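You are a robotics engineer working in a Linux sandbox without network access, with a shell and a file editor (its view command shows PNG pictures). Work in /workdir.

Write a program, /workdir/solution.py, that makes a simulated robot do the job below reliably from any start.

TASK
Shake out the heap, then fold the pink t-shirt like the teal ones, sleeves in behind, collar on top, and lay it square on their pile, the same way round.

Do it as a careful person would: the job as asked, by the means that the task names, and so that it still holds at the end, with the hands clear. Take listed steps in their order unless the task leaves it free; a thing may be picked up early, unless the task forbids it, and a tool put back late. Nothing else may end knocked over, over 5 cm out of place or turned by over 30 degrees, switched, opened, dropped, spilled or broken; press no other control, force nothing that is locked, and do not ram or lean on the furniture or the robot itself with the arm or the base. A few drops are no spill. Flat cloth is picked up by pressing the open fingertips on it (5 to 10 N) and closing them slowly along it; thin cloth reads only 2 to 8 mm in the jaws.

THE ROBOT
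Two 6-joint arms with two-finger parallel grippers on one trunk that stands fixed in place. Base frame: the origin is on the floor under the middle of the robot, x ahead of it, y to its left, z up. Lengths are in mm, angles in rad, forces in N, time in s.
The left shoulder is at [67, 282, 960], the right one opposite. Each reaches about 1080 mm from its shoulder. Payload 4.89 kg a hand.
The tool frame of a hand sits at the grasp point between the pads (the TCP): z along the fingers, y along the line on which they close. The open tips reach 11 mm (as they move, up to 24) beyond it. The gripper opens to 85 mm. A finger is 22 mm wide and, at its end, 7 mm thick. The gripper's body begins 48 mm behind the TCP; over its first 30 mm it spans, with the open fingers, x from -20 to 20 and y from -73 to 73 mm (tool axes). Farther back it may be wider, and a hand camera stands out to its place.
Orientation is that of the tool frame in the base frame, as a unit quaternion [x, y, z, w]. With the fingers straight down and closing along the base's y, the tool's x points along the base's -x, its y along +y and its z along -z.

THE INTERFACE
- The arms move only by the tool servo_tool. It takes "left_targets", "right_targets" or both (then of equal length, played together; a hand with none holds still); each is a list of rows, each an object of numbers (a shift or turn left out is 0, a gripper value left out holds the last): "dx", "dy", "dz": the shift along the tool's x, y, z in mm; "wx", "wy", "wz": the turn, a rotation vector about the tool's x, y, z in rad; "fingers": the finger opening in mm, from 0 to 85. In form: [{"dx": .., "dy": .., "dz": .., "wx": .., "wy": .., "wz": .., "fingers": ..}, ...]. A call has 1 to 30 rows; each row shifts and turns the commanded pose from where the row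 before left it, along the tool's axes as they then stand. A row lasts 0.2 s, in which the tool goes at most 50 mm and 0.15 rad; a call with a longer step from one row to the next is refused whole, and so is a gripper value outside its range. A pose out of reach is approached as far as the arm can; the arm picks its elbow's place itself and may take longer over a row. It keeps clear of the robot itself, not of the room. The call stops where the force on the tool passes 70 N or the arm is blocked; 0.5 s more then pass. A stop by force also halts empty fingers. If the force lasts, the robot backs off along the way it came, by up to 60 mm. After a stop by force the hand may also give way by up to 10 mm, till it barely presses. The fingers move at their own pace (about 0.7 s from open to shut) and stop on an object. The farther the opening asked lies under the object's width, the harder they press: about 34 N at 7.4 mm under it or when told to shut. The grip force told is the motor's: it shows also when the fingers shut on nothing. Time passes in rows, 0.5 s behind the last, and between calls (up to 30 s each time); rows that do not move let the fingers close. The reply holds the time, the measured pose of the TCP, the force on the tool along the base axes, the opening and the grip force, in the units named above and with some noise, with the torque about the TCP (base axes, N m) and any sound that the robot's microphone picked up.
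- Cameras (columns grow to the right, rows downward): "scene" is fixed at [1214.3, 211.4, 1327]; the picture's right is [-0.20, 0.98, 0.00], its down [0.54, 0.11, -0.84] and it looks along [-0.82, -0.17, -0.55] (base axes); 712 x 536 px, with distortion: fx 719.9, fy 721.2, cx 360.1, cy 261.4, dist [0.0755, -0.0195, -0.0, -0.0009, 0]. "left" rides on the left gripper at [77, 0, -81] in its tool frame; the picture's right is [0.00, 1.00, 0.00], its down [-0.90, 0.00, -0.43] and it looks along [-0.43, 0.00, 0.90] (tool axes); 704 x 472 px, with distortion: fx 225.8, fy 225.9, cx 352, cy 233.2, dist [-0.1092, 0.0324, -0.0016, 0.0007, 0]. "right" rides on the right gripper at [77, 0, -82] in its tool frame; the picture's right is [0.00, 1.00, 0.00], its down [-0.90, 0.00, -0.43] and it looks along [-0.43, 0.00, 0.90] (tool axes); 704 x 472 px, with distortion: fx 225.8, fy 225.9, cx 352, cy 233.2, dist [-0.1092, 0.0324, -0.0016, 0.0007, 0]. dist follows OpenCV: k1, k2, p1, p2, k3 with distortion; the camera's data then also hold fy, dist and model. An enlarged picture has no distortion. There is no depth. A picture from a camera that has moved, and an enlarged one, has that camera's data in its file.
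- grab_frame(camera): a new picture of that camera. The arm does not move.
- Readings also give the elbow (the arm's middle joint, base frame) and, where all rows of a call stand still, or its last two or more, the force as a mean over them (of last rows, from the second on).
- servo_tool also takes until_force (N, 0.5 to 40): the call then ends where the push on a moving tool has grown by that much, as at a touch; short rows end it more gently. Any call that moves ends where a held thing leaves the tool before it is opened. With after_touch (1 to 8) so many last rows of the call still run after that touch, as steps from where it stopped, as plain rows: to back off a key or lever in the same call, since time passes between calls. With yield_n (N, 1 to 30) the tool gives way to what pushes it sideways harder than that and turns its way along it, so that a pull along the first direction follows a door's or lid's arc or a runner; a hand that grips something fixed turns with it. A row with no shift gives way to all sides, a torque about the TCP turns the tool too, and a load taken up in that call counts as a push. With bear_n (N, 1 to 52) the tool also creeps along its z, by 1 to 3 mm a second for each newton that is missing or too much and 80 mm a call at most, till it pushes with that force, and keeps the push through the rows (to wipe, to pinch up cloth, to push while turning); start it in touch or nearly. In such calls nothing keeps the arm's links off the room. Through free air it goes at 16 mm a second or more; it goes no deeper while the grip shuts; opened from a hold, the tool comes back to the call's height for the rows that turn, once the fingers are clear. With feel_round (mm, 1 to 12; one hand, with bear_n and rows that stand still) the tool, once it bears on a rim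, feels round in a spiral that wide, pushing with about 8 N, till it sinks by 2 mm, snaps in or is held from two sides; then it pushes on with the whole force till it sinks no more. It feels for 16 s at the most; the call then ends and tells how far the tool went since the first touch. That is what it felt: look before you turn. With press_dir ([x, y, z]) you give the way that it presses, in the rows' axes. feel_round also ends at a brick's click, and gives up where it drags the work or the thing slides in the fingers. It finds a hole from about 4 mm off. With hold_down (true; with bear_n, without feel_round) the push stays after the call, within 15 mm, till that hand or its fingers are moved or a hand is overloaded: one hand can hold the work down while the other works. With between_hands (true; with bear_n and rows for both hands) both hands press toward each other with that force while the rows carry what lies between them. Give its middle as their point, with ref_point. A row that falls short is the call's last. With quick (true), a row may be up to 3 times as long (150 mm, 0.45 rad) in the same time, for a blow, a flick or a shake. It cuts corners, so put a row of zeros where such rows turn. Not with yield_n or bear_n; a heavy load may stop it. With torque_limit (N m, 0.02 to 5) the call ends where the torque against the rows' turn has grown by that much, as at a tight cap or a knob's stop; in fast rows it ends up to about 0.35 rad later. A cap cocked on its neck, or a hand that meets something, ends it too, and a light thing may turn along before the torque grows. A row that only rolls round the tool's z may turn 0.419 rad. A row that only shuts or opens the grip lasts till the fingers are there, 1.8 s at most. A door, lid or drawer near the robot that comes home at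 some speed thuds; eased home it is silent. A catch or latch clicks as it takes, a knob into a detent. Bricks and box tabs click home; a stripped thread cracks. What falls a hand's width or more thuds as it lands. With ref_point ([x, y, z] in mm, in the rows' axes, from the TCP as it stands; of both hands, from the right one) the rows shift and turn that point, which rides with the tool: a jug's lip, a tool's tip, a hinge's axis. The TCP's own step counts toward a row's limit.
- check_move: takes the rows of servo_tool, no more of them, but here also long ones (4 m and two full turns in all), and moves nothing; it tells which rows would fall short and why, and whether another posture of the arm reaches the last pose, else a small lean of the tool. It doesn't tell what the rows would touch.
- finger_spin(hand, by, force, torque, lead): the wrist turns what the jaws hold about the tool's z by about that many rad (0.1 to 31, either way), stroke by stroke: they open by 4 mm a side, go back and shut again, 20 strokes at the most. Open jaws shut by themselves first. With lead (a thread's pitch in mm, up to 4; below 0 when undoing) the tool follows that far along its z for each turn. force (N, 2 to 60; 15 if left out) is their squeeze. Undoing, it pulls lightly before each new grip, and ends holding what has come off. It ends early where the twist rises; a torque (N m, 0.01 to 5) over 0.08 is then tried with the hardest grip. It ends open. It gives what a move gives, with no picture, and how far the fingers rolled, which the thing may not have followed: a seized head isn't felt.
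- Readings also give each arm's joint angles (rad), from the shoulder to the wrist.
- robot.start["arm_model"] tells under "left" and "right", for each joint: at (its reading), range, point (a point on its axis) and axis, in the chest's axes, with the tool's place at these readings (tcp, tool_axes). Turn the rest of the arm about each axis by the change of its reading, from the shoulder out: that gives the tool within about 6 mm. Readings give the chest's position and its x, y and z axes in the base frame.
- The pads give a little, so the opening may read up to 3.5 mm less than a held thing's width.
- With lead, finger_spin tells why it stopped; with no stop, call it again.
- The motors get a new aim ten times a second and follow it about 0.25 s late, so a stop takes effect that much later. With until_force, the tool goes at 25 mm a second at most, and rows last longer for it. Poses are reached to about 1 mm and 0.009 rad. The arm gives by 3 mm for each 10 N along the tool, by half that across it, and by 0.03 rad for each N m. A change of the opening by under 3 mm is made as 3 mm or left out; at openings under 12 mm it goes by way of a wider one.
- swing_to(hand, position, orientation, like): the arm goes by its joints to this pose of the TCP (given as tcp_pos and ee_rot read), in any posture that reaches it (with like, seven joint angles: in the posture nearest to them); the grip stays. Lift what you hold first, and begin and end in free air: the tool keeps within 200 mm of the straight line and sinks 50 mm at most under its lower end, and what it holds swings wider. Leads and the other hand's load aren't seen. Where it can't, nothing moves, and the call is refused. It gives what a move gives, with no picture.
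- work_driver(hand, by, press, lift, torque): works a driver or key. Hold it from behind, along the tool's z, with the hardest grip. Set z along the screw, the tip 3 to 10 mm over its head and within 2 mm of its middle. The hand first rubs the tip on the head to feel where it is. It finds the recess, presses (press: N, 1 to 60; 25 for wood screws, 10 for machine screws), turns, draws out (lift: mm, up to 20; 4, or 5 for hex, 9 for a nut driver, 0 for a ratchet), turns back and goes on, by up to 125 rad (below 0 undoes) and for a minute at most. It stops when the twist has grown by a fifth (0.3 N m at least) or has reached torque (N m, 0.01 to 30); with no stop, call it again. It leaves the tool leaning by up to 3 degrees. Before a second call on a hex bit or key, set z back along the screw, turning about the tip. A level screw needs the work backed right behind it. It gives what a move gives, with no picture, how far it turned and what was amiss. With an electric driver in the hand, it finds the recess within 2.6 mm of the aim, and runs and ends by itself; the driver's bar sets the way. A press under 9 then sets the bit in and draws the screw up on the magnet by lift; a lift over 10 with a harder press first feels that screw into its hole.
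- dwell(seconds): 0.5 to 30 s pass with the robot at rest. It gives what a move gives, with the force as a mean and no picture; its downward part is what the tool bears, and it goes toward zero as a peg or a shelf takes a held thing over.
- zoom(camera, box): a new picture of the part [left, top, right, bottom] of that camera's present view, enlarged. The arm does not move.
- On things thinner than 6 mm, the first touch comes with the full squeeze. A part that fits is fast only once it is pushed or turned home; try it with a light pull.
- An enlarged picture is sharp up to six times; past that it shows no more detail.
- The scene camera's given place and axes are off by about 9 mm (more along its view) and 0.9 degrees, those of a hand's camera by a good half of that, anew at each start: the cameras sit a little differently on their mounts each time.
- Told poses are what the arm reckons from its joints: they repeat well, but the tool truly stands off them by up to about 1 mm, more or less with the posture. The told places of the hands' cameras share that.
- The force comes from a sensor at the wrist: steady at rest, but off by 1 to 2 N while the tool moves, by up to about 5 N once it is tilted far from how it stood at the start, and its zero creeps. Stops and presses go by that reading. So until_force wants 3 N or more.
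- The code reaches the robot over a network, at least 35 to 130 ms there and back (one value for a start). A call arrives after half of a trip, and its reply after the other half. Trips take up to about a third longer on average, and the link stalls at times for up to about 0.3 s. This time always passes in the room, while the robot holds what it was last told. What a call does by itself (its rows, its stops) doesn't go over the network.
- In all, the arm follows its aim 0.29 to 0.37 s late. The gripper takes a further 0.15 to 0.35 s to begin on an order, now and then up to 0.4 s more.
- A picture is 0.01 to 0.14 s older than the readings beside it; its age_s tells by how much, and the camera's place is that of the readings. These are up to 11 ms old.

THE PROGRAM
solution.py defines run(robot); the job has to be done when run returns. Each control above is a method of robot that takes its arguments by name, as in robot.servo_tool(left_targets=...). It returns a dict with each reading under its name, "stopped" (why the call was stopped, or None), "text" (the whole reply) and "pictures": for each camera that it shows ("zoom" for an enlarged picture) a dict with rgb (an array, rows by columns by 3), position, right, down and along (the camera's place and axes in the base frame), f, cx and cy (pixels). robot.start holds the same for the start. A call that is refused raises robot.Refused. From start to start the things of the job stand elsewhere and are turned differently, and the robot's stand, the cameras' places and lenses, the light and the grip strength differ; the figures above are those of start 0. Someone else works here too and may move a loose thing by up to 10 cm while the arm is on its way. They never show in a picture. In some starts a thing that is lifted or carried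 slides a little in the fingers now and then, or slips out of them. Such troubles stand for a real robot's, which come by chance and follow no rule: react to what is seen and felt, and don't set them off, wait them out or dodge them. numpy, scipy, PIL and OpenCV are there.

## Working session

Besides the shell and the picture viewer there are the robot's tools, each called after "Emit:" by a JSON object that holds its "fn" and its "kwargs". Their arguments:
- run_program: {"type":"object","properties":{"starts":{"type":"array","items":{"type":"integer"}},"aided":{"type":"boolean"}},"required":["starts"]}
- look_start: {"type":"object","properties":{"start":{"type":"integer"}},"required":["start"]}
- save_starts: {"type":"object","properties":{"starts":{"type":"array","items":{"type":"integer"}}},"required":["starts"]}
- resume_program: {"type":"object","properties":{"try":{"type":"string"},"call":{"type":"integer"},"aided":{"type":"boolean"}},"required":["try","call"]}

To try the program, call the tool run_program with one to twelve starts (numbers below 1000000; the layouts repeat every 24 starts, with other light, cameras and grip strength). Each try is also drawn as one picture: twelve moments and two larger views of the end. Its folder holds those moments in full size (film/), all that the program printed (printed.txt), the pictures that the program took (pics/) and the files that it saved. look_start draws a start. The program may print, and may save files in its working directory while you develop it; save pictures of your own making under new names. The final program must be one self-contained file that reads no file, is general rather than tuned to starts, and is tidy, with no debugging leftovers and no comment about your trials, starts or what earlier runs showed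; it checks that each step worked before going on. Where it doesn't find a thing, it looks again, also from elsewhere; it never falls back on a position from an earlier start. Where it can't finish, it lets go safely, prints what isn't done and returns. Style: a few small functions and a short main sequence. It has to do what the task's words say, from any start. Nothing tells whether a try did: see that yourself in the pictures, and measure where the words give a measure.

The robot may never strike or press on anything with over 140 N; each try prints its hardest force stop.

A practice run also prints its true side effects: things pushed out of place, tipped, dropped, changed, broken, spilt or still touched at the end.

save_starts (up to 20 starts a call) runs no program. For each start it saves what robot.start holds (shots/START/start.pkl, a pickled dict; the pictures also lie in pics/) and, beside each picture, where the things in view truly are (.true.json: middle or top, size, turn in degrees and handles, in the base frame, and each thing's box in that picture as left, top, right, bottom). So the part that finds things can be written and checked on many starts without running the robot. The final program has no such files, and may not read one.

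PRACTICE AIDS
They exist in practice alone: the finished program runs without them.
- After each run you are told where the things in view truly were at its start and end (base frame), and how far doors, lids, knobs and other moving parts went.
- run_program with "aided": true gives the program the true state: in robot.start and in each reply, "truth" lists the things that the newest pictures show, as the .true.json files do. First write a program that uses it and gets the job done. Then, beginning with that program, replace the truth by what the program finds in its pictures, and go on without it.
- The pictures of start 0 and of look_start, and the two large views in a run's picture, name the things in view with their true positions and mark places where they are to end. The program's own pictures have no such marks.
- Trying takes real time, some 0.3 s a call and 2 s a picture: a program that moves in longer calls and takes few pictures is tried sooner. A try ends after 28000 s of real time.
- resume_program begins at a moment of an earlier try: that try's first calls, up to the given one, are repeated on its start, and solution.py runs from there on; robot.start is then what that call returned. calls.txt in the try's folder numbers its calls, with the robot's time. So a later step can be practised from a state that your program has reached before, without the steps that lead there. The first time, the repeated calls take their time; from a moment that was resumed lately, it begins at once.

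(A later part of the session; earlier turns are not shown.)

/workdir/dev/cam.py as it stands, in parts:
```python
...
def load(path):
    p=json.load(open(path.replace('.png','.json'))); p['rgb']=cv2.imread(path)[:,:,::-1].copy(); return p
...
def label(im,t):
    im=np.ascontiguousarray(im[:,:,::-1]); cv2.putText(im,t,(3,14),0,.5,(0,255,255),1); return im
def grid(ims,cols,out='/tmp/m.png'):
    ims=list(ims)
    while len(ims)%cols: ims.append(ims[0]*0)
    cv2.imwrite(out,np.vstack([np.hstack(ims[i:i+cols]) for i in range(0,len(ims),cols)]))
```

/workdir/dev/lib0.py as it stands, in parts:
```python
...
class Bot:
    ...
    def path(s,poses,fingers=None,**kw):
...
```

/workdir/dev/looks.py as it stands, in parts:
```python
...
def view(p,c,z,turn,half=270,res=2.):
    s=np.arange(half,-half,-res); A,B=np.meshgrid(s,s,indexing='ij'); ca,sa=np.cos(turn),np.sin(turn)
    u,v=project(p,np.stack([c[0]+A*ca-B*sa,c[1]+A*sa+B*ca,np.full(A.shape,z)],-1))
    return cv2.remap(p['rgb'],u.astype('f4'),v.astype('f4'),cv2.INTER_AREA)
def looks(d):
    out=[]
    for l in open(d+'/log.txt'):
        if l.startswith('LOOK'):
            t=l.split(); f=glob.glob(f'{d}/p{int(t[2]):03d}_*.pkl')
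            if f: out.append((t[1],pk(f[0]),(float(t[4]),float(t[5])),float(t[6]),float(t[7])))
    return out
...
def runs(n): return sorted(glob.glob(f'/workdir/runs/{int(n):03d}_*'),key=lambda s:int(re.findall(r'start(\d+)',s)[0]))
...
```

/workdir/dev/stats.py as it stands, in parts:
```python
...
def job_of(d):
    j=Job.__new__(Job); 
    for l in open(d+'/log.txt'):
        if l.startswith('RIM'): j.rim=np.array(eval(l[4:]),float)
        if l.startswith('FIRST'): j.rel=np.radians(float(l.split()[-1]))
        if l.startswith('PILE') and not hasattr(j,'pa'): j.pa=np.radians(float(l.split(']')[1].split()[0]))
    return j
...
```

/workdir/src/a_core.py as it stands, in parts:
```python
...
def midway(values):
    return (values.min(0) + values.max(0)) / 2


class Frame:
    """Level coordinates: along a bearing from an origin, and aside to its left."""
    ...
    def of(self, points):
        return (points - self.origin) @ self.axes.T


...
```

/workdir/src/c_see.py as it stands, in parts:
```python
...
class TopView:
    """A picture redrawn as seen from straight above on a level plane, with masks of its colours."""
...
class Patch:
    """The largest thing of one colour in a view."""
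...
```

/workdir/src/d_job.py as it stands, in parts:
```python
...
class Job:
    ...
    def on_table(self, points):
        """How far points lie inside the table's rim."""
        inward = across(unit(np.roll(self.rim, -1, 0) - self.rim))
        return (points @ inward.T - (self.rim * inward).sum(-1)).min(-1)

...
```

```bash
cd /workdir; cat > dev/outl.py <<'E'
"""looks with the outline that the program finds: outl.py RUN [idx..] -t tags (last of each tag with -l)"""
import sys; sys.path.insert(0,'/workdir/dev')
from stats import *
import argparse; A=argparse.ArgumentParser(); A.add_argument('n'); A.add_argument('sel',nargs='*',type=int); A.add_argument('-t',default=''); A.add_argument('-r',type=float,default=1.6); A.add_argument('-c',type=int,default=6); A.add_argument('-H',type=int,default=220); A.add_argument('-l',action='store_true'); A=A.parse_args(); ims=[]
for i,d in enumerate(runs(A.n)):
    if A.sel and i not in A.sel: continue
    j=job_of(d); LK=[x for x in looks(d) if x[0] in A.t.split(',')]
    if A.l: LK=list({x[0]:x for x in LK}.values())
    for tag,p,c,z,turn in LK:
        im=view(p,c,z+2,turn,A.H,A.r); v=TopView(p,c,z+2); P=Patch(v,'pink',j.on_table(v.places)>-70); q=Frame(c,turn).of(P.outline)
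        for a,b in q[::3]:
            r,s=int((A.H-a)/A.r),int((A.H-b)/A.r)
            if 0<=r<len(im) and 0<=s<len(im): im[r,s]=(0,255,0)
        ims.append(label(im,tag+' '+d.split('start')[1]))
grid(ims,A.c)
E
python dev/outl.py 12 2 3 5 7 8 11 -t laid,strip,half -l -c 6
```

```text
(no output)
```

View /tmp/m.png

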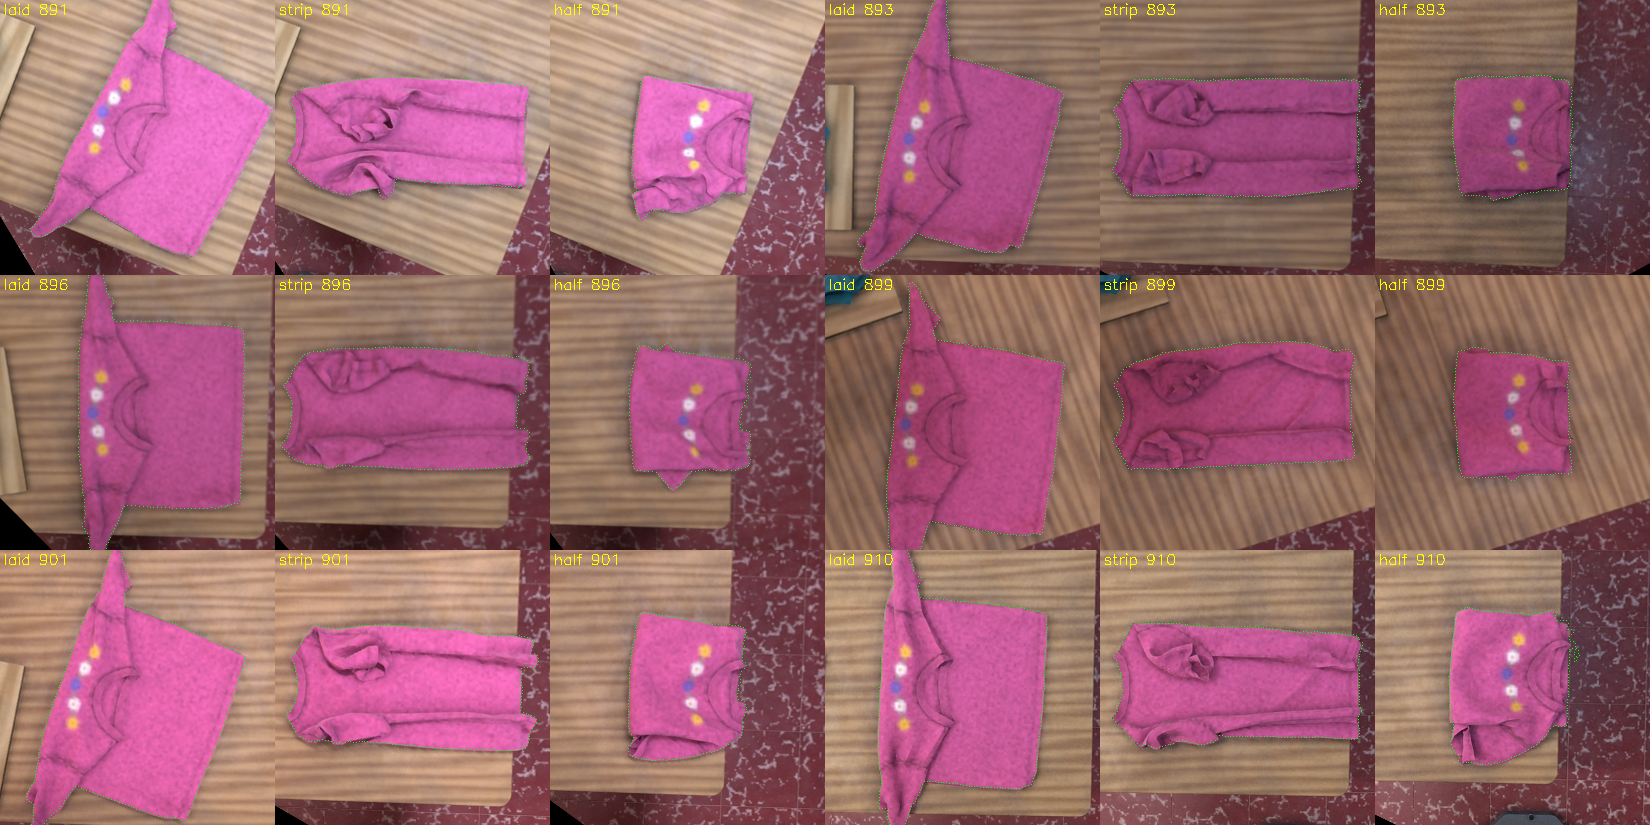

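```bash
cd /workdir; grep -h TROUBLE runs/01[12]*/log.txt | sort | uniq -c; grep -l "carried" runs/01[12]*/log.txt; cat dev/fake.py; grep -v '^[0-9]* ' runs/012_start895/log.txt | cut -c1-200
```

```text
      3 TROUBLE in pinch : the cloth is out of reach
      2 TROUBLE in pinch : the fingers did not catch the cloth
"""a Job from the true layout, for planning tests"""
import sys,os,pickle,numpy as np
sys.path.insert(0,'/workdir/dev'); os.makedirs('/tmp/fake',exist_ok=True); os.chdir('/tmp/fake')
exec(compile(open('/workdir/solution.py').read(),'solution.py','exec'),globals())
V.update(DEFAULT)
LAY=pickle.load(open('/workdir/dev/layouts.pkl','rb'))
class R: pass
def fake(k):
    r=R(); r.start=pickle.load(open(f'/workdir/shots/{k}/start.pkl','rb')); job=Job(r); v=LAY[k]; T=Frame(v['table'][:2],v['table'][2]); p=v['things']['folded teal t-shirt']
    job.table,job.pile_top=739.3,788.7; job.pile=Frame(p['centre'][:2],np.radians(p['yaw']-90)); job.pile_half=np.array([97,89.]); job.rim=T.at(*np.array([(0,0),(1000,0),(1000,800),(0,800)]).T); job.shirt=np.array(v['things']['pink t-shirt']['centre'][:2])
    return job,T
variant two=1 high1=1 high2=1
search (775, array([409.5122108 , 272.77827763]), array([381.08724832, 640.24832215]))
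shift left [ 5.8 -4.3]
felt 808.9
felt 739.1
LOOK pile 17 at 384 657 792 0.000 area 28532 print 513 left
PILE [382.5 656.6] 85.4 [189. 172.]
shift right [5.3 1.6]
LOOK start 24 at 420 271 739 -0.080 area 26064 print 5 left
RIM [[936, 271], [915, 600], [900, 762], [894, 786], [876, 840], [867, 861], [855, 885], [846, 894], [837, 897], [324, 897], [312, 894], [303, 891], [279, 879], [255, 855], [246, 837], [243, 828], [23
LANE [551 131] 105 rel 20
STEP shake_out
FIRST [551 131] rel 20
MOVE cost 0.6 [('r', [342, 219], [274, 335], 'lean0.2', 'twist0.00'), ('l', [493, 300], [683, 448], 'lean0.0', 'twist0.00')]
span 421
LOOK laid 37 at 487 306 739 0.269 area 84172 print 586 left
STEP spread
MOVE cost 3.1 [('r', [401, 167], [410, 115], 'lean0.0', 'twist0.00'), ('l', [648, 212], [680, 189], 'lean0.0', 'twist0.00')]
span 288
LOOK flat 48 at 459 282 739 0.269 area 113728 print 0 left
STEP fold_sides
measure [512  88] 101.4 L 391 W 296
MOVE cost 0.9 [('r', [436, 113], [450, 116], 'lean0.0', 'twist0.00'), ('l', [294, 347], [437, 376], 'lean0.6', 'twist0.00')]
MOVE cost 0.0 [('r', [628, 149], [538, 131], 'lean0.0', 'twist0.00'), ('l', [628, 397], [459, 363], 'lean0.0', 'twist0.00')]
LOOK strip 64 at 479 272 741 0.269 area 66669 print 0 left
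MOVE cost 0.0 [('l', [478, 111], [452, 106], 'lean0.0', 'twist0.00')]
LOOK strip 73 at 458 264 741 0.269 area 59775 print 0 left
MOVE cost 0.0 [('l', [454, 112], [450, 112], 'lean0.0', 'twist0.00')]
MOVE cost 0.0 [('l', [526, 421], [510, 417], 'lean0.0', 'twist0.00')]
LOOK strip 89 at 463 261 741 0.269 area 55370 print 0 left
STEP fold_in_half
measure [434 106] 80.4 L 350 W 143
MOVE cost 2.6 [('r', [401, 428], [354, 150], 'lean0.4', 'twist0.30'), ('l', [533, 395], [490, 138], 'lean0.2', 'twist0.00')]
route legs 2
STEP lay_on_pile
LOOK pile 98 at 382 656 792 -0.080 area 28505 print 506 left
PILE [382.5 656.6] 85.3 [188. 172.]
LOOK half 100 at 429 164 745 0.269 area 34386 print 531 right
two-hand tow cost 612.9
MOVE cost 0.2 [('l', [437, 248], [390, 749], 'lean0.0', 'twist0.00')]
LOOK placed 109 at 382 656 814 -0.082 area 34170 print 495 left
END
```

```bash
cd /workdir; grep -n -A16 "STEP spread" runs/012_start895/log.txt | cut -c1-260; ls runs/012_start895 runs/012_start895/film; python dev/looks.py 12 4 -t start,laid,flat -H 400 -r 2
```

```text
54:STEP spread
55-MOVE cost 3.1 [('r', [401, 167], [410, 115], 'lean0.0', 'twist0.00'), ('l', [648, 212], [680, 189], 'lean0.0', 'twist0.00')]
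56-38 t 98.8 dt6 rows 9 l:[652.4, 191.2, 894.4] F[0.1, 0.3, 0.4] w44.0 g0.0 r:[404.8, 146.9, 893.9] F[-0.5, 0.2, 0.3] w44.0 g0.1 
57-39 t 100.3 dt7 rows 4 l:[653.2, 192.0, 780.8] F[-0.1, 0.4, 0.8] w44.0 g0.1 r:[405.1, 147.1, 780.8] F[-0.2, -0.3, 0.3] w44.0 g0.1 
58-40 t 101.4 dt17 rows 2 l:[652.5, 190.7, 763.2] F[-1.1, 0.7, 8.7] w44.5 g1.7 r:[405.2, 146.7, 763.2] F[-0.9, -0.4, 5.9] w44.5 g0.8 
59-41 t 103.3 dt50 rows 3 l:[649.1, 211.3, 765.7] F[0.3, -1.8, 8.4] w1.6 g39.7 r:[402.1, 167.1, 765.7] F[-0.5, -2.5, 8.6] w1.6 g39.7 
60-42 t 106.8 dt60 rows 14 l:[563.2, 549.8, 1203.3] F[0.2, 0.1, -0.4] w1.6 g39.7 r:[329.0, 464.5, 1197.8] F[-1.6, 0.4, 1.2] w1.6 g39.7 
61-43 t 108.7 dt28 rows 4 l:[582.5, 555.2, 1204.0] F[-2.3, -0.2, -0.1] w1.6 g40.1 r:[310.5, 459.2, 1197.3] F[1.0, 1.0, 0.6] w1.6 g40.0 stopped in row 4 (left hand): the force on the tool changed by as much as was asked; the commanded pose now lies on the row's
62-span 288
63-44 t 113.4 dt86 rows 20 l:[683.9, 191.1, 775.2] F[-2.0, 0.0, 0.3] w1.6 g40.0 r:[408.8, 111.1, 775.3] F[1.7, 1.5, 0.3] w1.6 g39.6 
64-45 t 114.9 dt23 rows 1 l:[684.6, 191.4, 774.9] F[0.3, 0.6, 0.2] w25.6 g0.1 r:[408.7, 111.6, 775.2] F[0.0, 0.2, 0.1] w25.6 g0.1 
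65-46 t 116.8 dt30 rows 2 l:[684.6, 191.9, 892.5] F[0.4, 0.2, 0.5] w25.6 g0.0 r:[409.0, 111.4, 892.1] F[-0.6, -0.2, 0.7] w25.6 g0.1 
66-47 t 119.6 dt15 rows 9 l:[505.1, 320.4, 1176.9] F[0.1, 0.4, 0.4] w70.7 g0.0 r:[469.9, -291.6, 1082.4] F[-0.2, -0.1, -0.2] w70.4 g0.1 
67-48 zoom {'camera': 'left', 'box': [150, 0, 550, 290]}
68-LOOK flat 48 at 459 282 739 0.269 area 113728 print 0 left
69-STEP fold_sides
70-measure [512  88] 101.4 L 391 W 296
runs/012_start895:
calls.txt
film
film.png
log.txt
p002_wide.pkl
p003_wide.pkl
p005_zoom.pkl
p007_zoom.pkl
p017_zoom.pkl
p018_wide.pkl
p020_zoom.pkl
p022_zoom.pkl
p024_zoom.pkl
p025_wide.pkl
p037_zoom.pkl
p048_zoom.pkl
p064_zoom.pkl
p073_zoom.pkl
p089_zoom.pkl
p098_zoom.pkl
p100_zoom.pkl
p109_zoom.pkl
pics
printed.txt
solution.py

runs/012_start895/film:
00_0s.png
01_14s.png
02_35s.png
03_74s.png
04_89s.png
05_107s.png
06_120s.png
07_144s.png
08_161s.png
09_181s.png
10_217s.png
11_229s.png
```

View /tmp/m.png

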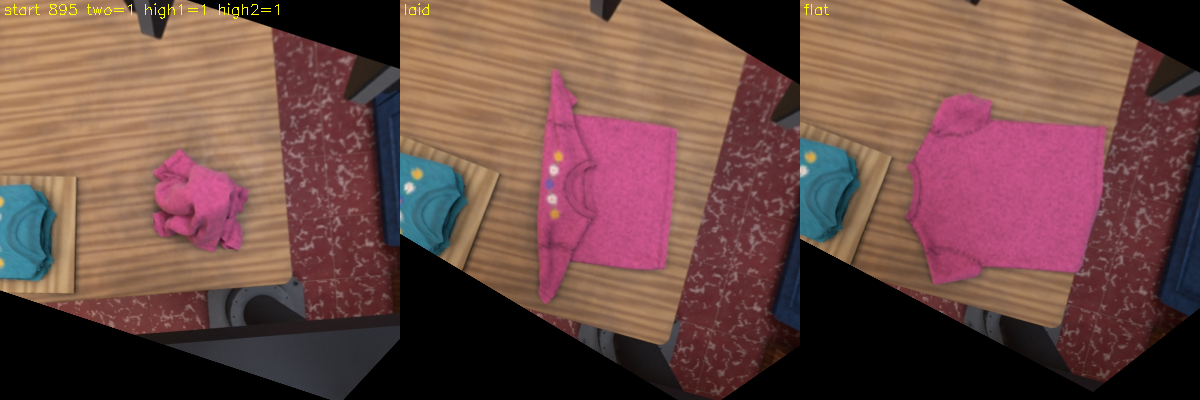

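```bash
cd /workdir; cat > dev/jumps.py <<'E'
import sys; sys.path.insert(0,'/workdir/dev')
from stats import *
LAY=pickle.load(open('/workdir/dev/layouts.pkl','rb'))
for n in sys.argv[1:]:
  for d in runs(n):
    s=int(d.split('start')[1]); j=job_of(d); out=f'{s} '; log=open(d+'/log.txt').read().split('\n')
    num=lambda l:[float(x) for x in re.findall(r'-?\d+\.?\d*',l)]
    P=[num(l) for l in log if l.startswith('PILE')]; la=num([l for l in log if l.startswith('LANE')][0]); lane=Frame(la[:2],np.radians(la[2])); fi=num([l for l in log if l.startswith('FIRST')][0]); first=Frame(fi[:2],j.pa+j.rel)
    T=LAY[s%24]['things']; out+='pile '+' '.join(str(np.int32(np.array(p[:2])-T['folded teal t-shirt']['centre'][:2])) for p in P)
    for tag,p,c,z,turn in looks(d):
        if tag in('pile','placed'): continue
        v=TopView(p,c,z+2); Pa=Patch(v,'pink',j.on_table(v.places)>-70)
        q=midway(Pa.outline)-T['pink t-shirt']['centre'][:2] if tag=='start' else (first if tag=='laid' else lane).of(Pa.middle)
        out+=f' {tag} {q[0]:.0f},{q[1]:.0f}'
    print(out)
E
python dev/jumps.py 11 12
```

```text
864 pile [-3  0] [-3  0] start -2,3 laid 182,-2 flat 191,8 strip 182,-0 strip 184,2 half 83,3
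865 pile [-4  0] [-3  0] start 7,4 laid 188,21 flat 192,-0 strip 188,-11 strip 191,-9 strip 185,-4 half 90,-1
866 pile [-1  1] [0 1] start 10,2 laid 181,9 flat 191,-8 strip 182,-9 half 82,-12
867 pile [0 0] start -1,4 laid 183,-5 flat 194,-6 strip 191,-0 strip 188,-6 strip 187,-8
871 pile [1 1] [0 1] start 12,-1 laid 186,12 flat 191,-10 strip 186,-15 strip 190,-11 half 97,-18
872 pile [0 0] [0 1] start -6,1 laid 177,-7 flat 190,6 strip 180,-4 strip 181,-3 strip 182,-2 half 87,-1
875 pile [-2 -1] [-3 -1] start 6,5 laid 187,20 flat 191,2 strip 184,2 half 92,-1
879 pile [-1  0] [-1  0] start 2,3 laid 196,-10 flat 189,3 strip 182,-0 half 87,4
881 pile [-1  1] [-1  2] start -1,7 laid 170,0 flat 190,-5 strip 184,-2 half 92,-13
882 pile [0 0] [-1  0] start 10,4 laid 182,19 flat 197,-10 strip 199,-24 strip 187,-17 strip 191,-14 half 97,-16
885 pile [-1  1] [-2  3] start 8,5 laid 177,-8 flat 191,6 strip 184,2 half 91,5
886 pile [ 0 -2] [ 0 -1] start 12,-2 laid 174,-1 flat 190,-6 strip 182,-6 strip 184,-3 strip 188,-0 half 91,20
889 pile [-4  0] [-4  0] start 8,5 laid 183,10 flat 184,-4 strip 185,-29 strip 186,-28 strip 185,-28 half 87,9
890 pile [-4  1] [-4  2] start 8,2 laid 176,-7 flat 184,4 strip 182,5 half 77,-3
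891 pile [-4 -3] [-4 -3] start -4,2 laid 183,8 flat 192,-7 strip 192,-2 strip 187,-10 half 94,1
893 pile [-3  1] [-4  1] start 12,2 laid 195,18 flat 193,-10 strip 189,-13 half 95,-14
895 pile [-5 -1] [-5 -1] start 11,-1 laid 182,-3 flat 162,33 strip 155,32 strip 158,49 strip 160,55 half 71,103
896 pile [-2 -1] [-2 -1] start -7,2 laid 183,16 flat 189,9 strip 184,4 half 92,9
897 pile [-5  0] [-5  0] start 7,2 laid 182,16 flat 192,3 strip 188,3 half 85,-0
899 pile [-4 -1] [-8 -2] start 9,4 laid 184,6 flat 195,-13 strip 193,-8 half 102,-15
901 pile [-1 -2] [-2 -1] start 9,-2 laid 184,-1 flat 178,15 strip 174,10 strip 172,12 half 80,28
904 pile [-3  0] [-3  0] start 7,4 laid 190,-4 flat 191,1 strip 188,1 half 85,2
906 pile [-5  0] [  0 -10] start 9,7 laid 187,21 flat 198,-10 strip 204,-24 strip 188,-18 strip 190,-15 half 102,-21
910 pile [-4  0] [-4  0] start 12,1 laid 192,10 flat 188,2 strip 191,-0 half 92,16
```

```bash
cd /workdir; cat > /tmp/sc.py <<'E'
import sys; sys.path.insert(0,'/workdir/dev')
from stats import *
ims=[]
for k in range(0,24,2):
    s=pickle.load(open(f'/workdir/shots/{k}/start.pkl','rb')); p=s['pictures']['scene']; im=cv2.resize(p['rgb'],(400,300),interpolation=cv2.INTER_AREA); ims.append(label(im,str(k)))
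grid(ims,4)
E
python /tmp/sc.py
```

```text
(no output)
```

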